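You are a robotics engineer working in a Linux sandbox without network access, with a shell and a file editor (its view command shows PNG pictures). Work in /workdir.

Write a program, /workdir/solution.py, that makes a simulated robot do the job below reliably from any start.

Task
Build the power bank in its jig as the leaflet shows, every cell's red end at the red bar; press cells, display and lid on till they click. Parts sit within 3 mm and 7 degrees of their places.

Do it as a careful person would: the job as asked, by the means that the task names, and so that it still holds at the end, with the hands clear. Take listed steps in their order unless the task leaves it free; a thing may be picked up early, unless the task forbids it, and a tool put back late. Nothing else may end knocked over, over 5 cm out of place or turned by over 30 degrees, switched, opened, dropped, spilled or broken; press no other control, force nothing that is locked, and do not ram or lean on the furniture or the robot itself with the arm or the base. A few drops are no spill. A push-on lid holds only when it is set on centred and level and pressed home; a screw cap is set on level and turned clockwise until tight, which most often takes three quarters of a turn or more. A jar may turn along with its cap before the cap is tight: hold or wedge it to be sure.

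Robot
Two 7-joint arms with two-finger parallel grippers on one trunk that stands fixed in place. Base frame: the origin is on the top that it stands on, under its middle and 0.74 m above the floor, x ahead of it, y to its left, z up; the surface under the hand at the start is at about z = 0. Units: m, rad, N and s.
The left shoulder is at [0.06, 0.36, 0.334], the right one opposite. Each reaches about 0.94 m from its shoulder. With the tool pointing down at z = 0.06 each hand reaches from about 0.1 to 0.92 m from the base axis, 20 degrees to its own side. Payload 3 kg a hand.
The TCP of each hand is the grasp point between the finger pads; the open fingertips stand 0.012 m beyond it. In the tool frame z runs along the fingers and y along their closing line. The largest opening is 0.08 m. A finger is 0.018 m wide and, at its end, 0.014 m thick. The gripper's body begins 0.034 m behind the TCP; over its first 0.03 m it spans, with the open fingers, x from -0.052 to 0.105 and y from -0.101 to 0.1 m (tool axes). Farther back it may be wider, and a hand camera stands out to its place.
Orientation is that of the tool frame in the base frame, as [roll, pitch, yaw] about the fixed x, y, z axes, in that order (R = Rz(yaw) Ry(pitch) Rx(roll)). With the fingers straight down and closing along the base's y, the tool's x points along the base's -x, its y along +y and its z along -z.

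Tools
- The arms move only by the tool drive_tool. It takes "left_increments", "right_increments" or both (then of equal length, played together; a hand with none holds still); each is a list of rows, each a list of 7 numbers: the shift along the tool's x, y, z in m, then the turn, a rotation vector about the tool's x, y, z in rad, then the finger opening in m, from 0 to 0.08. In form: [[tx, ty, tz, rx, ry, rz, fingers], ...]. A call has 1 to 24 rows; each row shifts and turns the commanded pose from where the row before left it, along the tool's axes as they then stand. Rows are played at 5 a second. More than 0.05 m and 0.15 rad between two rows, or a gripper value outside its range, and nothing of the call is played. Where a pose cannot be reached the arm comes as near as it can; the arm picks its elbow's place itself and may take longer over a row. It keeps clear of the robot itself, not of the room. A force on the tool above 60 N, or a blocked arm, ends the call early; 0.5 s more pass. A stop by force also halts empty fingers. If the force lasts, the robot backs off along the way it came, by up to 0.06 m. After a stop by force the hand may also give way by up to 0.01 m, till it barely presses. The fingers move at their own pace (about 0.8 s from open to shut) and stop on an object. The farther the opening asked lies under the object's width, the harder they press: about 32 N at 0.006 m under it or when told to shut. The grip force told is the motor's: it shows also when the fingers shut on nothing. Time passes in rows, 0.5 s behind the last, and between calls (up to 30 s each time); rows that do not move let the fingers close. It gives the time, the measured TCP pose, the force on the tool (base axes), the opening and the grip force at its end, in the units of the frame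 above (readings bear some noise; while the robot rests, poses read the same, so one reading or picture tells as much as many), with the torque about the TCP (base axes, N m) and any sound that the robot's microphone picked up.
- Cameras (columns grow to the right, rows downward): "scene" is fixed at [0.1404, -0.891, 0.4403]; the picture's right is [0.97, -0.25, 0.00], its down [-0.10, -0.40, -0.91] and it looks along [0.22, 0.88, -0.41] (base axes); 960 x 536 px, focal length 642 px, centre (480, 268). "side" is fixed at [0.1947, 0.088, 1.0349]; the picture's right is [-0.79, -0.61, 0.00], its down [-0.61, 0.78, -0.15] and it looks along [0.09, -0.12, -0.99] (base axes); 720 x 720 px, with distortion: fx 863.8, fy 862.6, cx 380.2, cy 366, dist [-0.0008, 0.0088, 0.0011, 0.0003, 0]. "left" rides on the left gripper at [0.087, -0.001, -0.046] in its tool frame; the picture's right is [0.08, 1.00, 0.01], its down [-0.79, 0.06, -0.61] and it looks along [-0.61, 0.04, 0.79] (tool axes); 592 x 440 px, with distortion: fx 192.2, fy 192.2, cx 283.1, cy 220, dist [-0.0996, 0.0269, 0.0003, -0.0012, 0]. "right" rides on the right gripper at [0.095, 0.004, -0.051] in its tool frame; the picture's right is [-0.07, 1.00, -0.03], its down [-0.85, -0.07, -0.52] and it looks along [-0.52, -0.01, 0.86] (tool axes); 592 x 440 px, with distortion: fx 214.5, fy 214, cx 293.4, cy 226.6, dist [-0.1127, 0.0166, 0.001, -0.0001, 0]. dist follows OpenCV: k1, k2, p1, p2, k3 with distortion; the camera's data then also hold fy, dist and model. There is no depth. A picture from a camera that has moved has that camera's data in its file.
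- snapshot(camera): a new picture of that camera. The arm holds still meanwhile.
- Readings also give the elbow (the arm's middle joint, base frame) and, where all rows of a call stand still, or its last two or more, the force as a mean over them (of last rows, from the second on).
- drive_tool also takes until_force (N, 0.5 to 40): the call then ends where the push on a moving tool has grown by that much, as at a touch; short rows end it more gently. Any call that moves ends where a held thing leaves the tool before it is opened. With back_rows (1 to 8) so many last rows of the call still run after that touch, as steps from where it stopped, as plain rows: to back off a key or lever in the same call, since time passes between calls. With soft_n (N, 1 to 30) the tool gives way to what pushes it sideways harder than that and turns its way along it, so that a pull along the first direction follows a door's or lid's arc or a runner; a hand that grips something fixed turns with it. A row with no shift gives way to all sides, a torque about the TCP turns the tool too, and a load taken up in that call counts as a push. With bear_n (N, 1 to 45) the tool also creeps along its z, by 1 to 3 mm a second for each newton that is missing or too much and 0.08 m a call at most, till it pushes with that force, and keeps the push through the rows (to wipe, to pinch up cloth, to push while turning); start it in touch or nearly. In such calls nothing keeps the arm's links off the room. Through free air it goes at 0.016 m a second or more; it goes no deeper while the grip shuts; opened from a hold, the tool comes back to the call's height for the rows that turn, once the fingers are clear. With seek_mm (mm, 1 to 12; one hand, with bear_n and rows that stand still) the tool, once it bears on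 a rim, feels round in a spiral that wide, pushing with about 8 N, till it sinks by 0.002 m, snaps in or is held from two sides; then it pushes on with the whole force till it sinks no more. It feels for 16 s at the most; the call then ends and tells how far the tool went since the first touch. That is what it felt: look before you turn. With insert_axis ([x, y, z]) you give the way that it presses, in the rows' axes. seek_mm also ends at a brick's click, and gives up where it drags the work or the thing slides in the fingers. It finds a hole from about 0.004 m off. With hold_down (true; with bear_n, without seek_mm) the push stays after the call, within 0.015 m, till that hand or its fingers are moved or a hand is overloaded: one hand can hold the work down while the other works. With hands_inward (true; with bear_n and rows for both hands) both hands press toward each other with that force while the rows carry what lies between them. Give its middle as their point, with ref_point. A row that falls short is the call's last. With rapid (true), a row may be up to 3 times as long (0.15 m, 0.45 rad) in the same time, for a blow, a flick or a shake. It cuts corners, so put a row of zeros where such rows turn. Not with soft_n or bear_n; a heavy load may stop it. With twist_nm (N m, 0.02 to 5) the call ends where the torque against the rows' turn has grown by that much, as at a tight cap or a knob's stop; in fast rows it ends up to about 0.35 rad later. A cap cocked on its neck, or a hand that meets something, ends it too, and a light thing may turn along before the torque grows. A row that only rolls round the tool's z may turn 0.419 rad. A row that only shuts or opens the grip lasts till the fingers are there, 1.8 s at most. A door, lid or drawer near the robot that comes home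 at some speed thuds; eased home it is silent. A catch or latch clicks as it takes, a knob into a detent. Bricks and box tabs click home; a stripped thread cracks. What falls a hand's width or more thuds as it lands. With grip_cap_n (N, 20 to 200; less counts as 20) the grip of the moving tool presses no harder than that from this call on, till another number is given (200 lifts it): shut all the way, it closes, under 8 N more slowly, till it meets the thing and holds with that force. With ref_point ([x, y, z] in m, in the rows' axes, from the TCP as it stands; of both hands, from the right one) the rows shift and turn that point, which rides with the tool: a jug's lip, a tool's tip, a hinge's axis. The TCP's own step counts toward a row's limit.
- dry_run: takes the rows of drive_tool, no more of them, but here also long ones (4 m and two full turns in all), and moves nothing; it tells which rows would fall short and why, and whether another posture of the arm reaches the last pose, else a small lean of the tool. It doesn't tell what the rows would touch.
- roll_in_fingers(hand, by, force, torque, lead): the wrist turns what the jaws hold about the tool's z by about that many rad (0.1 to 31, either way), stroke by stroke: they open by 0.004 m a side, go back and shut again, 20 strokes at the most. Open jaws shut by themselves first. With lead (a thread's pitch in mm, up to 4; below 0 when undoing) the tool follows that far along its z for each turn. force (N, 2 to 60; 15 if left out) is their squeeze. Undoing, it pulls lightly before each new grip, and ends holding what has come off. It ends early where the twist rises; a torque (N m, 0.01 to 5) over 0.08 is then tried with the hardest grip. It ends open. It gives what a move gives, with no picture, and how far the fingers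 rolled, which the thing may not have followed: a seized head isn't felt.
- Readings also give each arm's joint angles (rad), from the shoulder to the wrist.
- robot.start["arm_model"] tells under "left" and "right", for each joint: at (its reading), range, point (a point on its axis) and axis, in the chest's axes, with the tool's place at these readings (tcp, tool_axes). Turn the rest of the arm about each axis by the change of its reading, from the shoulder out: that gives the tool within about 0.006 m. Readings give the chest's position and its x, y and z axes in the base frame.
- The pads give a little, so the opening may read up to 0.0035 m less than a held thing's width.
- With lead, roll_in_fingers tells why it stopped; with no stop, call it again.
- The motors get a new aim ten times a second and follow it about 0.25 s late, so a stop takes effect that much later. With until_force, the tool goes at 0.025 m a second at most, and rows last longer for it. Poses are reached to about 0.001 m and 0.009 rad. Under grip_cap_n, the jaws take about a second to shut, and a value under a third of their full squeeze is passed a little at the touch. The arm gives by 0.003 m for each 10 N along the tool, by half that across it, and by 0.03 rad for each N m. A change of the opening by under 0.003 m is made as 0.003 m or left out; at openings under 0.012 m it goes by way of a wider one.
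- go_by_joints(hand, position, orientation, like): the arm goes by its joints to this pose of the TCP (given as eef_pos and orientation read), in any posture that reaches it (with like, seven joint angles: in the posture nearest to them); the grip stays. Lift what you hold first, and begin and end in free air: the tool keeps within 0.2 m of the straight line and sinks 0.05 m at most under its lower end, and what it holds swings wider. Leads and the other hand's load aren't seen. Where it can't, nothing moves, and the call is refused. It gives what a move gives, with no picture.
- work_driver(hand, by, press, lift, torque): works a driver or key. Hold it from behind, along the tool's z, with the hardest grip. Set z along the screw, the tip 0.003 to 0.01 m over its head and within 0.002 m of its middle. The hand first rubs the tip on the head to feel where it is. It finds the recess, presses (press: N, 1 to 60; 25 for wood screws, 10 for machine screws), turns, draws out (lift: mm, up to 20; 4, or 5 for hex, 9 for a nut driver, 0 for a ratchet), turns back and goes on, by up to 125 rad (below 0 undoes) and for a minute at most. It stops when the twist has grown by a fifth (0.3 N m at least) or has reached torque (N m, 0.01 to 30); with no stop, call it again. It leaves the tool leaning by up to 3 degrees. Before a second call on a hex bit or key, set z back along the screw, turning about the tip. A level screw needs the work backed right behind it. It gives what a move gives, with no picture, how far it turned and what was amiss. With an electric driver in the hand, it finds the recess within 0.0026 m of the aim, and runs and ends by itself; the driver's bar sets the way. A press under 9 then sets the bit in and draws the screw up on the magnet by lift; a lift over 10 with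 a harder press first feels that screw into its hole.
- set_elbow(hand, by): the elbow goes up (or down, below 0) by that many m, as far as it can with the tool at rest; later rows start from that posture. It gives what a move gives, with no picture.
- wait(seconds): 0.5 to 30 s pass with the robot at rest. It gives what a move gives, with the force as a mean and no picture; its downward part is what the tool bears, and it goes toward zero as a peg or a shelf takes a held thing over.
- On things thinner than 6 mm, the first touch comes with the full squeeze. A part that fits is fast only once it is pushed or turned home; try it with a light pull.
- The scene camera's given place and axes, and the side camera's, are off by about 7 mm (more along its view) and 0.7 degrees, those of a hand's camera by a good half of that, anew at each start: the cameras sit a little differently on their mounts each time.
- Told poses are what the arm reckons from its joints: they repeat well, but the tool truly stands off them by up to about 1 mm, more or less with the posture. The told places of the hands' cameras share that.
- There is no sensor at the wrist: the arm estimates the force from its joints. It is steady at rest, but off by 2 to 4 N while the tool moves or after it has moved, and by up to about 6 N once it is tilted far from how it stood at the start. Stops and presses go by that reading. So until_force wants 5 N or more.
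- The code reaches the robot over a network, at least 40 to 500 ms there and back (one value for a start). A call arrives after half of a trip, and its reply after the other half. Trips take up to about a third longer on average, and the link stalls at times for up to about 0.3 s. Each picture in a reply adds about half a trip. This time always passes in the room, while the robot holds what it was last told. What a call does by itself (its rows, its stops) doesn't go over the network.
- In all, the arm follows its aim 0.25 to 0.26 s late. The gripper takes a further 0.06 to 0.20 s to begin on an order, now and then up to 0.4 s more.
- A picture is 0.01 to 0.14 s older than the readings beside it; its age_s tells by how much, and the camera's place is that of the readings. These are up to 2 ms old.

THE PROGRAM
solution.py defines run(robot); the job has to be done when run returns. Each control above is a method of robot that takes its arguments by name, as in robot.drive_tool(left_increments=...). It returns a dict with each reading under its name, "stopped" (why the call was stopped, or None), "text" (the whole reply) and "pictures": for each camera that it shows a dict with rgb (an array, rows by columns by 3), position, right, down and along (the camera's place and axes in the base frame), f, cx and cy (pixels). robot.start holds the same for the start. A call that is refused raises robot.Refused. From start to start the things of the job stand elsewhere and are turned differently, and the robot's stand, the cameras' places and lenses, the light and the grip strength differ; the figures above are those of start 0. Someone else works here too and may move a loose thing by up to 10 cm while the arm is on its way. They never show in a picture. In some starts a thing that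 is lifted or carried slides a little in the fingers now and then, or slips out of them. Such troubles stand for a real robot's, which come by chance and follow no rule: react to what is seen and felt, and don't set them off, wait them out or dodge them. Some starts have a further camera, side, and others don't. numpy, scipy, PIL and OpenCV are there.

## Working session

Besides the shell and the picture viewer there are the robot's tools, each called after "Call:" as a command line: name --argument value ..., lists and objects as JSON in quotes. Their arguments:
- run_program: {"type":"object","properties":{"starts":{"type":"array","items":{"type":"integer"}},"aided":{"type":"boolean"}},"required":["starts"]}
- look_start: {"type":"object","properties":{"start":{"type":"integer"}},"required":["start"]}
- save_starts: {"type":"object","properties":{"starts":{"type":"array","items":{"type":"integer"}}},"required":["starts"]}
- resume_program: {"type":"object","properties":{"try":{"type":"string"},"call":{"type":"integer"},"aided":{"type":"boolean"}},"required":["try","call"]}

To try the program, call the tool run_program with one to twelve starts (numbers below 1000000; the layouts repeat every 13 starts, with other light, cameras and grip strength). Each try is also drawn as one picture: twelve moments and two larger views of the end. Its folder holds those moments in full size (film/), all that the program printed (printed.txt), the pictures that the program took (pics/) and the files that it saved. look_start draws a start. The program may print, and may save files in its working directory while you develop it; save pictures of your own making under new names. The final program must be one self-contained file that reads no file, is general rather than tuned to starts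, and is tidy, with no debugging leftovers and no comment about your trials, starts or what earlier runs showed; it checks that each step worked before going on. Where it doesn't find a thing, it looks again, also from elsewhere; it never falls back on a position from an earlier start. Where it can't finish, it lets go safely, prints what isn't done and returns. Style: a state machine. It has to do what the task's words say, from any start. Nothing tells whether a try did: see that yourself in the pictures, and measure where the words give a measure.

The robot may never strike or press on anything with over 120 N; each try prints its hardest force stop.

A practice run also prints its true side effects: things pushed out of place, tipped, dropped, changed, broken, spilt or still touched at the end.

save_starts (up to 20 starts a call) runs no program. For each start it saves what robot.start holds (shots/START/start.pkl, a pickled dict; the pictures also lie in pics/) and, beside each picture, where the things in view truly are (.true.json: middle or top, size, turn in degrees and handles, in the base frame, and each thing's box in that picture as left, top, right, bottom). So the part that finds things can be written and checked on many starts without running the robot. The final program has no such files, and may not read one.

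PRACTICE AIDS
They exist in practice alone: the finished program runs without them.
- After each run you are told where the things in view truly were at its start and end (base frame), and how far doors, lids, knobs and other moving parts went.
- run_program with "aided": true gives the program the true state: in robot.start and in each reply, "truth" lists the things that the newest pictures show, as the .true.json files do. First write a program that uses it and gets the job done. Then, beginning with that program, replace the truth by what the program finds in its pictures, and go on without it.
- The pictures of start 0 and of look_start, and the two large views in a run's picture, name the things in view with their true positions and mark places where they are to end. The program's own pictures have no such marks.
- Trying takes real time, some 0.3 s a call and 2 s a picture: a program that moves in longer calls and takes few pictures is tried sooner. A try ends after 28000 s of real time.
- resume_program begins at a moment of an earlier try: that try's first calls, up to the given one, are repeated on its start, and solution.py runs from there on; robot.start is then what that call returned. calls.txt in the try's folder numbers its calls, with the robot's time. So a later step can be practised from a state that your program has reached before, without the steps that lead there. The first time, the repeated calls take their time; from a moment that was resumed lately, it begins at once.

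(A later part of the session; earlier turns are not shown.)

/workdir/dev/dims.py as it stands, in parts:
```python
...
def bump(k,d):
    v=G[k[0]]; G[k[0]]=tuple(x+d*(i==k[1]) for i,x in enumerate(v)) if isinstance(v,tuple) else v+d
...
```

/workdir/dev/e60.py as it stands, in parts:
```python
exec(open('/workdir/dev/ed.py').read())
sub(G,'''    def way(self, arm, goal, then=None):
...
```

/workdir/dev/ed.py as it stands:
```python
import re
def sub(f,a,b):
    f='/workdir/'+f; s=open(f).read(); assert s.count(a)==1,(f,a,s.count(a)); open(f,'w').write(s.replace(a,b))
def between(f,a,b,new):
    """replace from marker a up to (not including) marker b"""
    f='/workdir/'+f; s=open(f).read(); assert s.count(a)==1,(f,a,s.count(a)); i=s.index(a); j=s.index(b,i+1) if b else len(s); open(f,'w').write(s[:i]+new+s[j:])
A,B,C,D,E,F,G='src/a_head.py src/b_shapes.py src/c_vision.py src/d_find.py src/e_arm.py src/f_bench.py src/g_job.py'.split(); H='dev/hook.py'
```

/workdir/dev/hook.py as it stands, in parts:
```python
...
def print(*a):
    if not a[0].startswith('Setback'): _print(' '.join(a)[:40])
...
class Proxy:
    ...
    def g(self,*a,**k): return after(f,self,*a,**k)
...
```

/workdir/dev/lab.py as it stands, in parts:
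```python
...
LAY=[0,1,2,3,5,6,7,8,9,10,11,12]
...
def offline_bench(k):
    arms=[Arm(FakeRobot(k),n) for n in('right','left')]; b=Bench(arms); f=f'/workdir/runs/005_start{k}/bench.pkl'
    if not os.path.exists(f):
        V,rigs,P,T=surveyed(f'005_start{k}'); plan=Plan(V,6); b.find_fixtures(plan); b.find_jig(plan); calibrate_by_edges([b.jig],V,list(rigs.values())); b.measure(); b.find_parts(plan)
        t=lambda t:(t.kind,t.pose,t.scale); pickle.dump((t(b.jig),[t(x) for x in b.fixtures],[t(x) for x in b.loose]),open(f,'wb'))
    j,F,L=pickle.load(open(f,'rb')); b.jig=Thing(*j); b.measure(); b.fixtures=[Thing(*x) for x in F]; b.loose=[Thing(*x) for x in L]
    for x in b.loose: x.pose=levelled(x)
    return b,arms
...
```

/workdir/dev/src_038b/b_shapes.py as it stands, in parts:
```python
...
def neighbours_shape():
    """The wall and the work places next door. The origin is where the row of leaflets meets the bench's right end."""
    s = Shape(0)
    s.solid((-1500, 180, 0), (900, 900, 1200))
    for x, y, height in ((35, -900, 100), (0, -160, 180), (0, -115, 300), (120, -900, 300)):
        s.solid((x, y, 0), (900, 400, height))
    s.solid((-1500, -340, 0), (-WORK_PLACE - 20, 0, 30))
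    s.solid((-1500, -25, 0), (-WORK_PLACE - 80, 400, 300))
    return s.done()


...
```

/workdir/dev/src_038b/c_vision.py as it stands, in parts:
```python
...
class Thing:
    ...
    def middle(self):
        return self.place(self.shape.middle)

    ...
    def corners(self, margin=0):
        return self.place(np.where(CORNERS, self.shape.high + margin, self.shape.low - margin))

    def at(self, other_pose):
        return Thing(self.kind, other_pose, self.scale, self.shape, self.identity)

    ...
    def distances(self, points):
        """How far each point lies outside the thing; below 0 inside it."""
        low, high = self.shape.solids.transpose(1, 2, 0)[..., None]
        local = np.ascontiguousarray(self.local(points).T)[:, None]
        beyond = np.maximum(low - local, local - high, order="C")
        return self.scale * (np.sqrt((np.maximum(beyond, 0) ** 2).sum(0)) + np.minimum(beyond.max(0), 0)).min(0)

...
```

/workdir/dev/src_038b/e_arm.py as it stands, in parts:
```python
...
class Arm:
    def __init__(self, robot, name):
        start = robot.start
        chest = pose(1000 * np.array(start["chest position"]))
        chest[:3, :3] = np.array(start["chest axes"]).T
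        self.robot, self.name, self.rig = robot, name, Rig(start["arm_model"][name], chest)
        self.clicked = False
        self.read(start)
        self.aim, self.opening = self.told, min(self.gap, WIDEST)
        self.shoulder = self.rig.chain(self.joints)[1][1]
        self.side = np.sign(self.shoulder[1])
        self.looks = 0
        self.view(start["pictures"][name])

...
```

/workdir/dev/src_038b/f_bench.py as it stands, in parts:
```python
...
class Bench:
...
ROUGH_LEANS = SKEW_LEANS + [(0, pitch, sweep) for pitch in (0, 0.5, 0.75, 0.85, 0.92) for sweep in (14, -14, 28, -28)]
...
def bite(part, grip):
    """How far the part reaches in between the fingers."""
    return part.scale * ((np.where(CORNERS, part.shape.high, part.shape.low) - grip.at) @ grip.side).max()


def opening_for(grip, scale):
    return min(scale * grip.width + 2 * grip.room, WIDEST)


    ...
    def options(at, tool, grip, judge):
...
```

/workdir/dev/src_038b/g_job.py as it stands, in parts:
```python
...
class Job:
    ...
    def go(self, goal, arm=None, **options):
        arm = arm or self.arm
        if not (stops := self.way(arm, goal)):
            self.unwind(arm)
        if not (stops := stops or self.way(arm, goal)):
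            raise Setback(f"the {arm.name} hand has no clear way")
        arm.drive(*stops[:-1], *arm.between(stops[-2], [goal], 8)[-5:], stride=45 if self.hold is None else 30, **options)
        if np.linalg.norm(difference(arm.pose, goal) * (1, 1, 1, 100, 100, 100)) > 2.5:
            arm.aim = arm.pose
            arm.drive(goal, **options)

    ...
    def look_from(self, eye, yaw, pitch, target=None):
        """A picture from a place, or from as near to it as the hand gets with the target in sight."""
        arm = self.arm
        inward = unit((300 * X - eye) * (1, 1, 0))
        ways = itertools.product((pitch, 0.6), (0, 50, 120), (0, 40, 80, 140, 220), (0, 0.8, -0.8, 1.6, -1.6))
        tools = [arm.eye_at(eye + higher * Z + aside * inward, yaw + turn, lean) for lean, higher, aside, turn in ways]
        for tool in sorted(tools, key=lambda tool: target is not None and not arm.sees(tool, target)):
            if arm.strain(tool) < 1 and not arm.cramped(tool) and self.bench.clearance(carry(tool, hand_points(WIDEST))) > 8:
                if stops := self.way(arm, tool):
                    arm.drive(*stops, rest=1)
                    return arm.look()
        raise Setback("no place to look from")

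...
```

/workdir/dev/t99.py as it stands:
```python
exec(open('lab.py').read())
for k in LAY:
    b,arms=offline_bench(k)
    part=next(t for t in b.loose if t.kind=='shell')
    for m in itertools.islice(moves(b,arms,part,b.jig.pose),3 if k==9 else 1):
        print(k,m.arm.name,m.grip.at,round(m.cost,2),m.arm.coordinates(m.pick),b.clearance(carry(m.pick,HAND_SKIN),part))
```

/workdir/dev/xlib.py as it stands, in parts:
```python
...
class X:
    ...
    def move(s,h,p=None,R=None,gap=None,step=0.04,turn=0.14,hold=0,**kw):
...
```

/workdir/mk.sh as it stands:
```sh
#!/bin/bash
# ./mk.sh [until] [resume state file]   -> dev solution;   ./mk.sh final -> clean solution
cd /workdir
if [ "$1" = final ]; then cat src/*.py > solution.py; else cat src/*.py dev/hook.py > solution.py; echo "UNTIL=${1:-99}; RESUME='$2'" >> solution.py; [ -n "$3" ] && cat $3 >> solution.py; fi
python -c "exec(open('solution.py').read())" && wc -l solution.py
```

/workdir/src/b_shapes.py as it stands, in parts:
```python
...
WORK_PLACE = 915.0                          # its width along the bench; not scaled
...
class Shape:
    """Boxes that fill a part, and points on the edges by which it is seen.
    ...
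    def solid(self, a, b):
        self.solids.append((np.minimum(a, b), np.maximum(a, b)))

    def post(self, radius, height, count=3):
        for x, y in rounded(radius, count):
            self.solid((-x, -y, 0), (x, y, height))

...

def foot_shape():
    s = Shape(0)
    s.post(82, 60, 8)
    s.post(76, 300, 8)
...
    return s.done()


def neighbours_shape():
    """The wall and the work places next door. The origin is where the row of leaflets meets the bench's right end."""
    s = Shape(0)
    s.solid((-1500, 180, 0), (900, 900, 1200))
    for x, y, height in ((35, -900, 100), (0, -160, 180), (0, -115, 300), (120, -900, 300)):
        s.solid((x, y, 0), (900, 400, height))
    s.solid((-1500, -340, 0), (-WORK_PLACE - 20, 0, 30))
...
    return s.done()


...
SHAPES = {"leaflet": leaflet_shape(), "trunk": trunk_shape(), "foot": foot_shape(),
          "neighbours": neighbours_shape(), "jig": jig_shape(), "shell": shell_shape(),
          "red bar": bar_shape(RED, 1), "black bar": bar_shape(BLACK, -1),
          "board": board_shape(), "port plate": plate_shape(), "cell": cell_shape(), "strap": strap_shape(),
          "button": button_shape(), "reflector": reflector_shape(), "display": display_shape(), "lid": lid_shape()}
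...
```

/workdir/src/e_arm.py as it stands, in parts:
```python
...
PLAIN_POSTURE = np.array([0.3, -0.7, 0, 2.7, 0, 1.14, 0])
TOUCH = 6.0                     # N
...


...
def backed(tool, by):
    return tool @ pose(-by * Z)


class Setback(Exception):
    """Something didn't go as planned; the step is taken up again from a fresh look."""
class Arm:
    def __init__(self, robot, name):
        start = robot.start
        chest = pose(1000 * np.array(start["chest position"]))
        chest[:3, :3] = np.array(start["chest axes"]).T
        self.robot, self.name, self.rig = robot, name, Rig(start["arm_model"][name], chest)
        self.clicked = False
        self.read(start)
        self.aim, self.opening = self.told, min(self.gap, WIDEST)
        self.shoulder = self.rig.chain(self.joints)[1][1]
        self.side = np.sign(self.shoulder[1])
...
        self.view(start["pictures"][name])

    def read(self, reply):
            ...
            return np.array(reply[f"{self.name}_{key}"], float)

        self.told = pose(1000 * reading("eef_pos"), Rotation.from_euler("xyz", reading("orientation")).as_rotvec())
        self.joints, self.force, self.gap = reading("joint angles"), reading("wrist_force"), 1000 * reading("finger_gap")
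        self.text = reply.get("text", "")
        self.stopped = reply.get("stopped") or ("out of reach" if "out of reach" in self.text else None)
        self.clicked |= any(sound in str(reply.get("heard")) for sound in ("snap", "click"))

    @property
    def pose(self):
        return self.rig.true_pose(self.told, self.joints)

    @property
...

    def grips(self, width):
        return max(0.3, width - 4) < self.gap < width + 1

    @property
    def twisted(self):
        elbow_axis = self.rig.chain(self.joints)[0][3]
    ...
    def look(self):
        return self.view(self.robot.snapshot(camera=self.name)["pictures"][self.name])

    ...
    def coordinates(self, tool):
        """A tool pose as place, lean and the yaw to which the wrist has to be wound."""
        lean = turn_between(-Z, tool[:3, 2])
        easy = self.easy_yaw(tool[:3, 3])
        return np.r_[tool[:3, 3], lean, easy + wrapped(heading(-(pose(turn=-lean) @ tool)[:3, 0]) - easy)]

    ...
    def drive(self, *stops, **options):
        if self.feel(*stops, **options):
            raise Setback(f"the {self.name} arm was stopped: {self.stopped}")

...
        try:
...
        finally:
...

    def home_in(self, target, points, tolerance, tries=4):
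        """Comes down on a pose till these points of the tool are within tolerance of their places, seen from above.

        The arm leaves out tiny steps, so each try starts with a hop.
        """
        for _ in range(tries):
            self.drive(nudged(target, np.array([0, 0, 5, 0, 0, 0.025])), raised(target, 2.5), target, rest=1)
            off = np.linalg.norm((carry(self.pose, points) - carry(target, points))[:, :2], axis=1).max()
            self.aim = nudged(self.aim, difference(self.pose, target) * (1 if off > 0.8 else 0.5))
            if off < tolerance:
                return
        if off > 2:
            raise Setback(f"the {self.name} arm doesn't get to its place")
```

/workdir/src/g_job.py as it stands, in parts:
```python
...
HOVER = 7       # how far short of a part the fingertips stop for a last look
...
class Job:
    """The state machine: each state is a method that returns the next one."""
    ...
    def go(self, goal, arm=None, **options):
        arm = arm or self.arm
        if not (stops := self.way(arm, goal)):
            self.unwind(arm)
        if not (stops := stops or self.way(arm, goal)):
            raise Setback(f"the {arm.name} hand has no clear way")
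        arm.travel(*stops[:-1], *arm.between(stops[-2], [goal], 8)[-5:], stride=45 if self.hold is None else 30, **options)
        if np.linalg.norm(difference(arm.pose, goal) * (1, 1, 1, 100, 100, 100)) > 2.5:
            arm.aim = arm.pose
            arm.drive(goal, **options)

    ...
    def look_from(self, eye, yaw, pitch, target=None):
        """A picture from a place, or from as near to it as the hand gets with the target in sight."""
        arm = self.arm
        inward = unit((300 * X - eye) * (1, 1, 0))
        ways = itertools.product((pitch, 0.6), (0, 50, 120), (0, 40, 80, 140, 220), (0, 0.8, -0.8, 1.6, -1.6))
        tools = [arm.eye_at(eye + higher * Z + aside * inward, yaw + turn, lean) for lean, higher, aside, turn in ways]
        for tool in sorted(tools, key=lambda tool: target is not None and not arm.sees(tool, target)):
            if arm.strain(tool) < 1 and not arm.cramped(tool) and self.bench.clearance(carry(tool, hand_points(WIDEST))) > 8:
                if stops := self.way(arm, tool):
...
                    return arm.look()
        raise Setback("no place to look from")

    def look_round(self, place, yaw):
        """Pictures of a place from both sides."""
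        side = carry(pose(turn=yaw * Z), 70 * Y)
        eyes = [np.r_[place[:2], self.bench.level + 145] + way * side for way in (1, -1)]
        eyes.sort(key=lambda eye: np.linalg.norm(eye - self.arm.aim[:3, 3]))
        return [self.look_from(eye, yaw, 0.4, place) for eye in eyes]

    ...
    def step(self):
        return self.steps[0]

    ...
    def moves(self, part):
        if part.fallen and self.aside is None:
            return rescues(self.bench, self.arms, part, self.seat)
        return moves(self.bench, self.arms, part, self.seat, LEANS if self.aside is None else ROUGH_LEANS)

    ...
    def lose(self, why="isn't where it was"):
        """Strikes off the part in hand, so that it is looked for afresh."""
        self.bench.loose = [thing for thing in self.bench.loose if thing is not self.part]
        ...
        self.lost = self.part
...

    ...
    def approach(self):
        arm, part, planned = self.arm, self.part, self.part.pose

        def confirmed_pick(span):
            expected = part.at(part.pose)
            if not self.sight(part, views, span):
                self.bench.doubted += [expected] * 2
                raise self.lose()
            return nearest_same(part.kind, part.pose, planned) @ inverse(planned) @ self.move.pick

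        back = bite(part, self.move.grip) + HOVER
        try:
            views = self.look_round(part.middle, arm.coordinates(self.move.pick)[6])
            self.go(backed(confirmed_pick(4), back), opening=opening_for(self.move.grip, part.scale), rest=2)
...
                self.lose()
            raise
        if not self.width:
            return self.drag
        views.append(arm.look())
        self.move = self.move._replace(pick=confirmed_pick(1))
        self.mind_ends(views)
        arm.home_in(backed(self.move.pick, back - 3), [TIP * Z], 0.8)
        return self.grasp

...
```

```bash
cd /workdir && rm -rf dev/src_038b && cp -r src dev/src_038b && grep -n "bumps\|WARY\|travel" src/*.py; cat > /tmp/e1.py <<'EOF'
exec(open('/workdir/dev/ed.py').read())
sub(B,'''def foot_shape():
    s = Shape(0)
    s.post(82, 60, 8)
    s.post(76, 300, 8)
''','''def foot_shape():
    s = Shape(0)
    s.post(82, 60, 8)
    s.post(76, 300, 8)
    s.solid((-155, -96, 0), (5, 96, 35))
    s.solid((-155, -70, 0), (0, 70, 100))
''')
sub(B,'s.solid((-1500, -25, 0), (-WORK_PLACE - 80, 400, 300))','s.solid((-1500, -40, 0), (-WORK_PLACE - 75, 400, 300))')
sub(E,'''TOUCH = 6.0                     # N
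''','''TOUCH = 6.0                     # N
WARY = 200.0                    # how far round a bump a hand goes by feel
''')
sub(E,'''        self.looks = 0
''','''        self.looks, self.bumps = 0, []
''')
sub(E,'''    def grips(self, width):
''','''    @property
    def bumped(self):
        return any(words in str(self.stopped) for words in ("the force on the tool", "blocked"))

    def grips(self, width):
''')
sub(E,'''    def home_in(self, target, points, tolerance, tries=4):
''','''    def travel(self, *stops, **options):
        """Drives through free air; slowly and by feel where the hand has met something before."""
        if any(np.linalg.norm(stop[:3, 3] - bump) < WARY for stop in stops for bump in self.bumps):
            options["until_force"] = 2 * TOUCH
        try:
            self.drive(*stops, **options)
        finally:
            if self.bumped and "until_force" not in options:
                self.bumps.append(self.pose[:3, 3])

    def home_in(self, target, points, tolerance, tries=4):
''')
sub(G,'arm.drive(*stops[:-1], *arm.between(stops[-2], [goal], 8)[-5:], stride=45','arm.travel(*stops[:-1], *arm.between(stops[-2], [goal], 8)[-5:], stride=45')
sub(G,'''                    arm.drive(*stops, rest=1)
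                    return arm.look()''','''                    arm.travel(*stops, rest=1)
                    return arm.look()''')
sub(G,'''        views = self.look_round(part.middle, arm.coordinates(self.move.pick)[6])
        back = bite(part, self.move.grip) + HOVER
        self.go(backed(confirmed_pick(4), back), opening=opening_for(self.move.grip, part.scale), rest=2)
''','''        back = bite(part, self.move.grip) + HOVER
        try:
            views = self.look_round(part.middle, arm.coordinates(self.move.pick)[6])
            self.go(backed(confirmed_pick(4), back), opening=opening_for(self.move.grip, part.scale), rest=2)
        except Setback:
            if arm.bumped:
                self.bench.doubted += [part.at(planned)] * 2
                self.lose()
            raise
''')
EOF
python /tmp/e1.py && ./mk.sh && cd dev && timeout 500 python t99.py; cat t93.py | head -40; cat t96.py | head -40; cat t97.py | head -40
```

```text
2607 solution.py
1 right (-13.0, 0, 6.5) 0.57 [ 412.31 -152.17   13.59   -0.     -0.      0.      0.03] 9.5
2 left (-13.0, 0, 6.5) 0.34 [465.6   34.9   15.16   0.     0.    -0.    -0.19] 9.5
3 right (-13.0, 0, 6.5) 0.43 [495.27  -7.08  12.66   0.     0.    -0.     0.01] 9.5
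5 left (-13.0, 0, 6.5) 0.58 [445.87  47.84  11.03   0.    -0.05   0.     0.01] 9.5
6 right (-13.0, 0, 6.5) 0.59 [448.09 -51.54   9.38   0.     0.    -0.    -0.15] 9.5
7 left (-13.0, 0, 6.5) 0.48 [461.17   4.57  10.82  -0.    -0.     0.    -0.25] 9.5
8 right (-13.0, 0, 6.5) 0.46 [456.3  -60.59  15.11  -0.    -0.     0.    -0.  ] 9.5
9 left (-13.0, -9, 6.5) 1.52 [167.26   2.94  16.03  -0.     0.     0.    -2.94] 8.639871041928927
9 right (-13.0, -9, 6.5) 1.53 [167.26   2.94  16.03  -0.     0.     0.     3.35] 8.639871041928927
9 left (-13.0, -18, 6.5) 2.52 [175.87   4.74  16.03  -0.     0.     0.    -2.94] 9.5
10 right (-13.0, 0, 6.5) 0.7 [382.76 -19.64  11.85   0.     0.    -0.    -0.14] 9.5
11 left (-13.0, 0, 6.5) 0.4 [398.37  28.85  12.67   0.     0.    -0.    -3.22] 9.5
12 right (-13.0, 0, 6.5) 0.44 [424.35 -28.41  17.04  -0.    -0.     0.    -0.06] 9.5
# Monte Carlo: a part is moved by up to 10 cm to a free place; is there a plan?
import os; os.environ['OMP_NUM_THREADS']=os.environ['OPENBLAS_NUM_THREADS']='1'
exec(open('lab.py').read()); import re,glob,collections
RUNS='031_start117 031_start118 031_start119 031_start120 031_start121 029_start96 025_start110 031_start111 031_start112 029_start100 031_start114 031_start115 029_start103'.replace('029_start96','025_start96').split()
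half=int(sys.argv[1]); N=int(sys.argv[2]); rng=np.random.default_rng(half); C=collections.Counter()
def job(b,arms,k):
  j=Job.__new__(Job); j.bench,j.arms,j.steps,j.aside,j.tried,j.hold,j.arm,j.effort,j.presses,j.lost=b,arms,STEPS[k:],None,[],None,arms[0],0,0,None
  j.use=lambda a:None; j.missed=[]
  for a in arms: a.reaches=lambda *a:True; a.aim=tool_pose((370, 460 * a.side, 380), -a.side * np.pi / 2)
  return j
for run in RUNS[half::2]:
  S={}
  for l in open(f'/workdir/runs/{run}/log.txt'):
    if l.startswith('== step'): S.setdefault(int(l.split()[2]),int(re.search(r'call (\d+)',l)[1]))
  for k in (0,1,2,3,4,10,11,12,13,14,15):
    for i in range(N if k in S else 0):
      b,arms=state_bench(run,S[k]); P=[t for t in b.loose if t.kind==STEPS[k].kind]
      if not P or P[0].fallen: break
      part=P[0]; pts=part.place(skin(part.shape.solids,6))
      for _ in range(200):
        a=rng.uniform(0,7); d=rng.uniform(40,100)*np.array([np.cos(a),np.sin(a),0]); T=pose(d+part.middle,rng.uniform(-.4,.4)*Z)@pose(-part.middle); q=carry(T,pts)
        if min(t.distances(q).min() for t in part.besides(b.parts)+b.fixtures)>12 and q[:,0].min()>60: break
      else: continue
      part.pose=T@part.pose; j=job(b,arms,k); s=j.next_step
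      try:
        while s!=j.approach and s.__name__ in('next_step','make_room'): s=s()
        r='ok' if j.aside is None and j.width else 'aside' if j.width else 'drag'
      except Setback as e: r='NONE'
      C[r]+=1
      if r in('NONE','drag'): print(run,S[k],r,part.kind,show(part.pose).round()[[0,1,5]],sorted((round(t.distances(q).min()),t.kind) for t in part.besides(b.parts)+b.fixtures)[:2],flush=True)
print(C)
# where near the fixtures is there no plan?  usage: t96.py tag half N [oldtag -> only its failures]
import os; os.environ['OMP_NUM_THREADS']=os.environ['OPENBLAS_NUM_THREADS']='1'
exec(open('t95.py').read().split("if __name__")[0]); exec('def job'+open('t93.py').read().split('def job')[1].split('for run in')[0])
tag,half,N=sys.argv[1],int(sys.argv[2]),int(sys.argv[3]); rng=np.random.default_rng(half+10); out=[]
def steps(run):
  S={}
  for l in open(f'/workdir/runs/{run}/log.txt'):
    if l.startswith('== step'): S[int(l.split()[2])]=int(re.search(r'call (\d+)',l)[1])
  return S
def setup(run,k,xy,yaw):
  b,arms=state_bench(run,steps(run)[k]); part=[t for t in b.loose if t.kind==STEPS[k].kind][0]; b.loose=[part]
  part.pose=pose((*xy,b.level-b.scale*part.shape.low[2]),yaw*Z); return b,arms,part
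def plan(b,arms,k):
  j=job(b,arms,k); s=j.next_step
  try:
    while s!=j.approach and s.__name__ in('next_step','make_room'): s=s()
    return 'ok' if j.aside is None and j.width else 'aside' if j.width else 'drag'
  except Setback as e: return 'NONE'
def cases():
  if len(sys.argv)>4:
    yield from [c[:4] for c in pickle.load(open(f'map_{sys.argv[4]}_{half}.pkl','rb')) if c[4]=='NONE']; return
  n=0
  while n<N:
    c=(RUNS[rng.integers(12)],int(rng.choice([10,12,12,13,14])),(rng.uniform(55,620),rng.uniform(-560,430)),rng.uniform(0,6.3)); b,arms,part=setup(*c)
    q=part.place(skin(part.shape.solids,6)); d=[t.distances(q).min() for t in b.fixtures]; loc=b.fixtures[4].local(part.middle); lf=b.fixtures[3].local(part.middle)
    if min(d[:3])<14 or d[3]<30 or loc[0]>-100 or loc[0]<-900 or loc[1]>70 or (loc[1]>0 and abs(lf[0])<212) or min(d)>120 or b.jig.distances(q).min()<25: continue
    if c[1]==10 and c[2][1]<-200 or c[1]!=10 and c[2][1]>120: continue
    n+=1; yield c
if __name__=='__main__':
 for c in cases():
  b,arms,part=setup(*c); out.append((*c,plan(b,arms,c[1]))); pickle.dump(out,open(f'map_{tag}_{half}.pkl','wb'))
import sys; A=sys.argv; sys.argv=['','',0,0]; exec(open('t96.py').read().split("if __name__=='__main__':\n for")[0]); import collections
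R=[c for h in(0,1) for c in pickle.load(open(f'map_{A[1]}_{h}.pkl','rb'))]; C=collections.defaultdict(collections.Counter)
for c in sorted(R,key=lambda c:(c[2][0]>330,c[2][1])):
    b,arms,part=setup(*c[:4]); q=part.place(skin(part.shape.solids,6)); d,f=min((round(t.distances(q).min()),t.kind) for t in b.fixtures); C[f,part.kind][c[4]]+=1
    if c[4]=='NONE': print(c[0][-3:],part.kind,np.round(c[2]),round(np.degrees(c[3])%180),f,d,b.fixtures[4].local(part.middle)[:2].round())
for k,v in sorted(C.items()): print(k,dict(v))
```

```bash
cd /workdir && cat > /tmp/e2.py <<'EOF'
exec(open('/workdir/dev/ed.py').read())
sub(E,'if self.bumped and "until_force" not in options:','if self.bumped:')
EOF
python /tmp/e2.py
cat > dev/t104.py <<'EOF'
# first-choice picks with the old and the new fixture shapes
import os; os.environ['OMP_NUM_THREADS']=os.environ['OPENBLAS_NUM_THREADS']='1'
exec(open('lab.py').read())
new=dict(SHAPES); g=dict(globals()); exec(open('src_038b/b_shapes.py').read(),g); old=g['SHAPES']
for k in LAY[int(sys.argv[1])::2]:
    res=[]
    for S in (old,new):
        for n in ('foot','neighbours'): SHAPES[n]=S[n]
        b,arms=offline_bench(k); r={}
        for i,part in enumerate(b.loose):
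            d=min(f.distances(part.corners()).min() for f in b.fixtures if f.kind in('foot','neighbours'))
            m=next(moves(b,arms,part,None,ROUGH_LEANS),None); r[i,part.kind,tuple(part.middle[:2].round())]=m and (m.arm.name,round(m.cost,2))
        res.append(r)
    print(k,len(r),[(key,res[0][key],res[1][key]) for key in r if res[0][key]!=res[1][key] or res[1][key] is None],flush=True)
EOF
cd dev; (timeout 550 python t104.py 0 > /tmp/a0 2>&1 &  timeout 550 python t104.py 1 > /tmp/a1 2>&1; wait); cat /tmp/a0 /tmp/a1
```

```text
0 16 []
2 16 []
5 16 []
7 16 []
9 16 []
11 16 []
1 16 [((3, 'strap', (np.float64(310.0), np.float64(-382.0))), None, None)]
3 16 []
6 16 []
8 16 []
10 16 []
12 16 []
```

```bash
cd /workdir && sed -n 70,170p dev/hook.py | cut -c1-260; cat dev/p4.py | cut -c1-200
```

```text
        log(f'    [{arm.robot.n}] {"seek" if "bear_n" in k else "feel"}',difference(arm.pose,raised(_JOB.seated_tool,_JOB.move.drop) if _STATE=='insert' else stops[-1])[:3],f'z {arm.pose[2,3]:.2f} F',arm.force,f'gap {arm.gap:.2f}')
    return r
_wrap(Arm,'feel',_feel)
def _home(f,arm,T,*a,**k):
    n=arm.robot.n; f(arm,T,*a,**k); log('    home',arm.robot.n-n,difference(arm.pose,T)*(1,1,1,1e3,1e3,1e3))
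_wrap(Arm,'home_in',_home)
def _sight(f,j,part,views,*a,**k):
    p=part.pose; r=f(j,part,views,*a,**k); log('    sight',[v.n for v in views],dshow(part.pose,p),np.array([agreement(part,[v],j.bench.parts)[0] for v in views]),f'foot {part.corners()[:,2].min()-j.bench.level:.2f}'); return r
_wrap(Job,'sight',_sight)
_sides=sides_mistaken
def sides_mistaken(part,views,others):
    ways = [part.at(part.pose), part.turned(np.pi * Z)]
    for way in ways: fit(way, views, stiffness((2, 2, 2), (1e-4, 1e-4, 0.1)), others=others, reaches=(2, 1.5, 1.5))
    log('    sides',_STATE,part.kind,np.array([x for w in ways for x in (agreement(w,views,others)[0],likeness(w,views,others))])); return _sides(part,views,others)
def _refit(f,j,views,*a,**k):
    B=[t for t in j.bench.built if t.kind in('shell','board')]; P=[t.pose for t in B]; r=f(j,views,*a,**k)
    if B: log('    base',[v.n for v in views],*[x for t,p in zip(B,P) for x in (dshow(t.pose,p)[[0,1,5]],round(agreement(t,views,j.bench.parts)[0],2))])
_wrap(Job,'refit_assembly',_refit)
def _inseat(f,j,part):
    r=f(j,part)
    if _STATE=='check': log('    verdict',r,np.array(j.off_seat(part)),'felt',j.felt_home,f'share {agreement(part,_LAST[-2:],j.bench.parts)[0]:.2f}')
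    return r
_wrap(Job,'in_seat',_inseat); _LAST=[]
def _save(job):
    b=job.bench
    pickle.dump(dict(level=b.level,scale=b.scale,jig=_thing(b.jig),fixtures=[_thing(t) for t in b.fixtures],loose=[_thing(t) for t in b.loose],built=[_thing(t) for t in b.built],left=len(job.steps),arm=job.arms.index(job.arm),
        arms=[({k:v for k,v in vars(a).items() if k not in('robot','rig')},vars(a.rig)) for a in job.arms],n=job.robot.n,low=b.plan.low,top=b.plan.maps[TOP].astype(np.float16)),open(f'state{job.robot.n}.pkl','wb'))
def _load(robot,path):
    d=pickle.load(open(path,'rb')); arms=iter(d['arms']); init=Arm.__init__
    def fake(a,robot,name):
        av,rv=next(arms); vars(a).update(av); a.robot=robot; a.rig=Rig(None,None); vars(a.rig).update(rv)
    Arm.__init__=fake; job=Job(robot); Arm.__init__=init; b=job.bench
    b.level,b.scale,b.jig=d['level'],d['scale'],Thing(*d['jig'])
    for k in('fixtures','loose','built'): setattr(b,k,[_unthing(*t) for t in d[k]])
    b.plan=Plan.__new__(Plan); vars(b.plan).update(maps={TOP:d['top'].astype(np.float32)},low=d.get('low',np.array(PLAN_LOW)),size=d['top'].shape,level=b.level+10,views=[])
    job.steps=STEPS[len(STEPS)-d['left']:]; job.arm=job.arms[d['arm']]; robot.n=d['n']
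    return job
def run(robot):
    global _LOG,_VIEWS,_JOB,_STATE,_RNG
    _RNG=np.random.default_rng(int(sum(p['rgb'].sum() for p in robot.start.get('pictures',{}).values())))
    _LOG=open('log.txt','w'); _VIEWS=open('views.pkl','wb'); robot=Proxy(robot); faulthandler.enable(_LOG)
    job=_JOB=Job(robot) if not RESUME else _load(robot,RESUME)
    pickle.dump({a.name:(a.rig.model,a.rig.chest) for a in job.arms},open('rigs.pkl','wb'))
    def state(f,j):
        global _STATE
        _STATE=f.__name__
        if _STATE=='next_step' and j.bench.jig:
            _save(j); log(f'== step {len(STEPS)-len(j.steps)} {j.steps[0].kind if j.steps else ""} call {robot.n} t {time.time()-_T0:.0f} cpu {time.process_time():.0f} mb {resource.getrusage(0).ru_maxrss//1024}')
            if len(STEPS)-len(j.steps)>=UNTIL: return None
        h=j.hold
        try: r=f(j)
        except (Setback,robot.Refused) as e: log(f'  !! {_STATE} [{robot.n}]',e); raise
        except Exception: log(f'  !! {_STATE} [{robot.n}] the code EXCEPTION',traceback.format_exc()); _print('EXCEPTION'); raise
        if _STATE=='survey':
            log(f'  scale {j.bench.scale:.4f} level {j.bench.level:.2f}','missing',[k for k in KIT if j.bench.missing(k)],[(t.kind,t.pose[:2,3].round()) for t in j.bench.fixtures[3:]],show(j.bench.jig.pose))
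        elif _STATE=='approach' and j.move: log('  approach',j.arm.name,f'grip {j.move.grip.width:.0f} at {j.move.grip.at[0]:.0f} cost {j.move.cost:.1f} drop {j.move.drop:.1f}',j.move.pick[:3,3].round(),j.arm.coordinates(j.move.pick)[[3,4,6]],j.arm.coordinates
        elif _STATE=='grasp' and j.hold is not None: log('  grasp',f'gap-width {j.arm.gap-j.part.scale*j.move.grip.width:.2f} hold',show(DOWN@j.hold))
        elif h is not None and j.hold is not None and h is not j.hold: log(' ',_STATE,'hold change',difference(j.hold,h)*(1,1,1,57.3,57.3,57.3))
        elif _STATE not in('next_step','insert','press','check','start'): log(' ',_STATE,'->',r and r.__name__)
        return r
    names=[n for n in list(vars(Job))]; names=names[names.index('start'):]
    for n in names:
        if not n.startswith('_'): _wrap(Job,n,state)
    if RESUME: job.start=job.next_step
    SETUP(job)
    try: job.run()
    except Exception: log(traceback.format_exc()); raise
    finally: log('END left',len(job.steps),'calls',robot.n,f't {time.time()-_T0:.0f}',{k:round(v) for k,v in robot.t.items()})
# forced leaning drags / poor shell grips / plate laid aside
def SETUP(job):
    done=set(); nxt=Job.next_step; full=list(SKEW_LEANS)
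    GRIPS['shell'][:]=[GRIPS['shell'][_RNG.choice([1,3,6,7,7])]]; log('shell grip',GRIPS['shell'][0].at)
    def next2(j):
        k=j.steps and j.step.kind
        if k in('cell','display','reflector','button','port plate') and k not in done:
            done.add(k); j.aside=None; j.part=next((t for t in j.bench.loose if t.kind==k),None)
            if j.part and k=='port plate':
                log('== FORCED aside'); return j.make_room
            SKEW_LEANS[:]=full[_RNG.choice([0,3,6,11,13,15]):]
            ok=j.part and j.choose_move(drags(j.bench,j.arms,j.part)); SKEW_LEANS[:]=full
            log('== FORCED drag',k,ok,ok and (j.part.middle,difference(j.move.place,j.move.pick)[:2]))
            if ok: return j.approach
        return nxt(j)
    next2.__name__='next_step'; Job.next_step=next2
```

```bash
cd /workdir && cat > dev/p5.py <<'EOF'
# wary travel everywhere, and one feigned bump in approach
def SETUP(job):
    nxt=Job.next_step; tr=Arm.travel; once=[1]
    def next2(j):
        for a in j.arms: a.bumps[:]=a.bumps or [j.bench.jig.middle]
        return nxt(j)
    next2.__name__='next_step'; Job.next_step=next2
    def travel(a,*s,**k):
        tr(a,*s,**k)
        if _STATE=='approach' and job.step.kind=='red bar' and once:
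            once.pop(); a.stopped='FEIGNED: the force on the tool'; raise Setback(a.stopped)
    Arm.travel=travel
EOF
./mk.sh 3 '' dev/p5.py
```

```text
2619 solution.py
```

Call:
run_program --starts '[158]' --aided true

```text
start 158: the program ran to its end; ended at 473 s after 285 calls; force stops 0; side effects: none; picture: runs/039_start158/film.png
truly, at the start (base frame, m): power bank shell middle [0.463, 0.022, 0.008], turned -101.0 degrees; red contact bar middle [0.515, 0.235, 0.009], turned -94.0 degrees; black contact bar middle [0.477, 0.238, 0.009], turned -94.0 degrees; power bank board middle [0.38, -0.129, 0.012], turned -100.0 degrees; port plate middle [0.256, -0.121, 0.011], turned -10.0 degrees; cell strap middle [0.306, -0.16, 0.009], turned -100.0 degrees; lamp reflector middle [0.408, -0.3, 0.002], turned 50.0 degrees; power button middle [0.124, -0.074, 0.003], turned 153.0 degrees; round cell middle [0.321, 0.386, 0.006], turned -108.0 degrees; round cell middle [0.41, 0.243, 0.01], turned -94.0 degrees; round cell middle [0.407, 0.193, 0.01], turned -94.0 degrees; round cell middle [0.159, 0.243, 0.006], turned 33.0 degrees; round cell middle [0.242, 0.22, 0.008], turned -75.0 degrees; round cell middle [0.214, 0.134, 0.006], turned -150.0 degrees; charge display middle [0.551, -0.24, 0.002], turned 17.0 degrees; power bank lid middle [0.317, -0.307, 0.013], turned 62.0 degrees
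truly, at the end (base frame, m): power bank shell middle [0.329, 0.037, 0.016], turned -94.0 degrees; red contact bar middle [0.364, 0.058, 0.015], turned -94.0 degrees; black contact bar middle [0.298, 0.062, 0.015], turned -94.0 degrees; power bank board middle [0.38, -0.129, 0.012], turned -100.0 degrees; port plate middle [0.256, -0.121, 0.011], turned -10.0 degrees; cell strap middle [0.306, -0.16, 0.009], turned -100.0 degrees; lamp reflector middle [0.408, -0.3, 0.002], turned 50.0 degrees; power button middle [0.124, -0.074, 0.003], turned 153.0 degrees; round cell middle [0.321, 0.386, 0.006], turned -108.0 degrees; round cell middle [0.41, 0.243, 0.01], turned -94.0 degrees; round cell middle [0.407, 0.193, 0.01], turned -94.0 degrees; round cell middle [0.159, 0.243, 0.006], turned 33.0 degrees; round cell middle [0.242, 0.22, 0.008], turned -75.0 degrees; round cell middle [0.214, 0.134, 0.006], turned -150.0 degrees; charge display middle [0.551, -0.24, 0.002], turned 17.0 degrees; power bank lid middle [0.317, -0.307, 0.013], turned 62.0 degrees
```

```bash
cd /workdir && grep -v "^    \[.*feel\|home\|sight\|base" runs/039_start158/log.txt | cut -c1-200 | head -60; grep "feel" runs/039_start158/log.txt | cut -c1-140 | head -24
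```

```text
  scale 0.9552 level -2.76 missing [] [('leaflet', array([536.,  16.])), ('neighbours', array([ 504., -483.]))] [329.16  36.73   4.88  -0.    -0.   -93.69]
== step 0 shell call 118 t 127 cpu 29 mb 295
    [119] unwind from [-1.34 -0.39  2.32  2.56  0.6   0.42 -2.45]
    sides approach shell [0.97 0.   0.54 0.  ]
  approach left grip 25 at -13 cost 0.3 drop 0.0 [465.  34.  16.] [ 0.   -0.   -0.19] [ 0.    0.   -0.06]
  grasp gap-width -1.28 hold [ -0.12 -12.42 -18.5   -0.09   0.   -90.  ]
  bring hold change [ 0.1   0.03 -0.   -0.   -0.   -0.13]
    verdict True [0.47 0.64] felt True share 0.98
== step 1 red bar call 167 t 194 cpu 30 mb 295
    [168] unwind from [ 0.05  0.57  0.7   2.15 -0.29  0.9   0.83]
  !! approach [179] FEIGNED: the force on the tool
  recover -> next_step
== step 1 red bar call 181 t 207 cpu 31 mb 295
    stray red bar [184] within 190: [514.24 235.34   8.93] tilt 0 share 0.77 TRUE [515. 235.   9.] 0 16s
    stray red bar [196] within 25: [514.55 235.54   9.19] tilt 0 share 0.80 TRUE [515. 235.   9.] 0 11s
  search -> next_step
== step 1 red bar call 205 t 266 cpu 58 mb 295
    [213] unwind from [ 0.29  0.21  0.11  2.46 -1.02  0.54 -0.79]
  !! approach [219] the left hand has no clear way
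  recover -> next_step
== step 1 red bar call 221 t 281 cpu 59 mb 295
    sides approach red bar [ 0.96  0.96  0.91 -0.96]
  approach left grip 2 at -54 cost 1.5 drop 0.0 [518. 287.  25.] [ 0.   -0.   -1.64] [ 0.   -0.   -1.64]
  grasp gap-width -1.20 hold [ 51.61   0.   -23.87   0.    -0.14   0.  ]
  bring hold change [-0.01  0.04 -0.   -0.    0.    0.04]
    verdict True [ 0.54 -0.12] felt True share 0.94
    sides check red bar [ 0.95  0.96  0.94 -0.96]
== step 2 black bar call 253 t 330 cpu 60 mb 295
    sides approach black bar [ 0.94  0.94  0.95 -0.94]
  approach left grip 2 at 0 cost 0.3 drop 0.0 [477. 238.  25.] [-0.   -0.   -1.64] [ 0.    0.   -1.64]
  grasp gap-width -1.20 hold [ -0.37   0.   -24.17   0.     0.06  -0.  ]
    [272] TRUTH off [-0.47 -0.29  0.71] tilt 2
  bring hold change [ 0.12 -0.    0.    0.    0.   -0.15]
    verdict True [ 0.31 -0.13] felt True share 0.69
== step 3 board call 285 t 382 cpu 60 mb 295
END left 13 calls 285 t 382 {'drive_tool': 230, 'dry_run': 33, 'snapshot': 42, 'go_by_joints': 20, 'gj': 219}
    [138] feel [-0.6   0.11  0.75] z 61.00 F [ 0.4  0.1 -1. ] gap 80.00
    [141] feel [-0.09  0.32  0.81] z 61.06 F [-1.5  0.3  0.8] gap 80.00
    [144] feel [0.04 0.   0.61] z 38.74 F [-1.3 -0.1 -0.1] gap 28.00
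    [147] feel [ 0.07 -0.41  0.12] z 15.85 F [ 0.3 -0.7  0.6] gap 28.00
    [152] feel [-0.37  0.05 -0.05] z 45.33 F [ 0.1 -0.6 -0.2] gap 22.70
    [158] feel [0.61 0.08 4.36] z 27.74 F [ 0.5 -0.2 -1.7] gap 22.70
    [159] feel [0.51 0.28 0.06] z 23.44 F [-0.4 -0.4  5. ] gap 22.70
    [163] feel [ 0.67  0.08 -0.51] z 59.72 F [-0.7 -0.2 -0.9] gap 27.80
    [166] feel [ 0.29  0.51 -0.72] z 59.51 F [-1.6 -1.  -0.9] gap 27.80
    [179] feel [-0.14  1.05  0.03] z 60.25 F [-1.2  0.   0.2] gap 27.80
    [183] feel [-0.32  0.29 -0.33] z 114.89 F [-1.3  1.  -1.5] gap 27.80
    [195] feel [-0.71  0.47 -0.17] z 55.13 F [-0.4  0.3  0.2] gap 27.80
    [198] feel [-0.34  0.24  0.31] z 55.62 F [0.3 1.1 0.9] gap 27.80
    [201] feel [-1.16  1.   -0.07] z 55.23 F [-1.1 -0.7 -0.5] gap 27.80
    [204] feel [-0.15  0.85 -0.18] z 105.11 F [ 0.6  0.7 -1.4] gap 27.80
    [208] feel [-0.72  0.48 -0.15] z 60.05 F [0.1 0.6 0.4] gap 27.80
    [211] feel [-0.49  0.47 -0.02] z 60.18 F [0.5 0.8 0. ] gap 27.80
    [224] feel [-0.3  -0.16 -0.34] z 59.86 F [-0.2 -0.3  0.5] gap 27.80
    [227] feel [ 0.02 -0.69 -0.8 ] z 59.39 F [-1.2 -1.   0.2] gap 27.80
    [234] feel [-0.15 -0.05  0.07] z 24.89 F [ 0.7  0.  -0.9] gap 13.80
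    [239] feel [0.11 0.09 0.25] z 57.03 F [-0.2 -1.7  0.1] gap 1.00
    [245] feel [ 0.39  0.17 -0.04] z 30.74 F [-0.1  0.7  2.1] gap 1.00
    [249] feel [ 0.19  1.13 -0.57] z 59.63 F [-0.5 -0.4 -0.5] gap 6.10
    [252] feel [-0.02  0.92 -0.24] z 59.95 F [ 0.4 -1.7  0.9] gap 6.10
```

```bash
cd /workdir && ./mk.sh final && cp solution.py dev/final_040.py; df -h /workdir | tail -1; free -m | head -2; python -m pyflakes solution.py 2>&1 | head
```

```text
2469 solution.py
/dev/vda        252G  7.5G   74G  10% /
               total        used        free      shared  buff/cache   available
Mem:            3983         410        3429          13         388        3573
python3.13: No module named pyflakes
```

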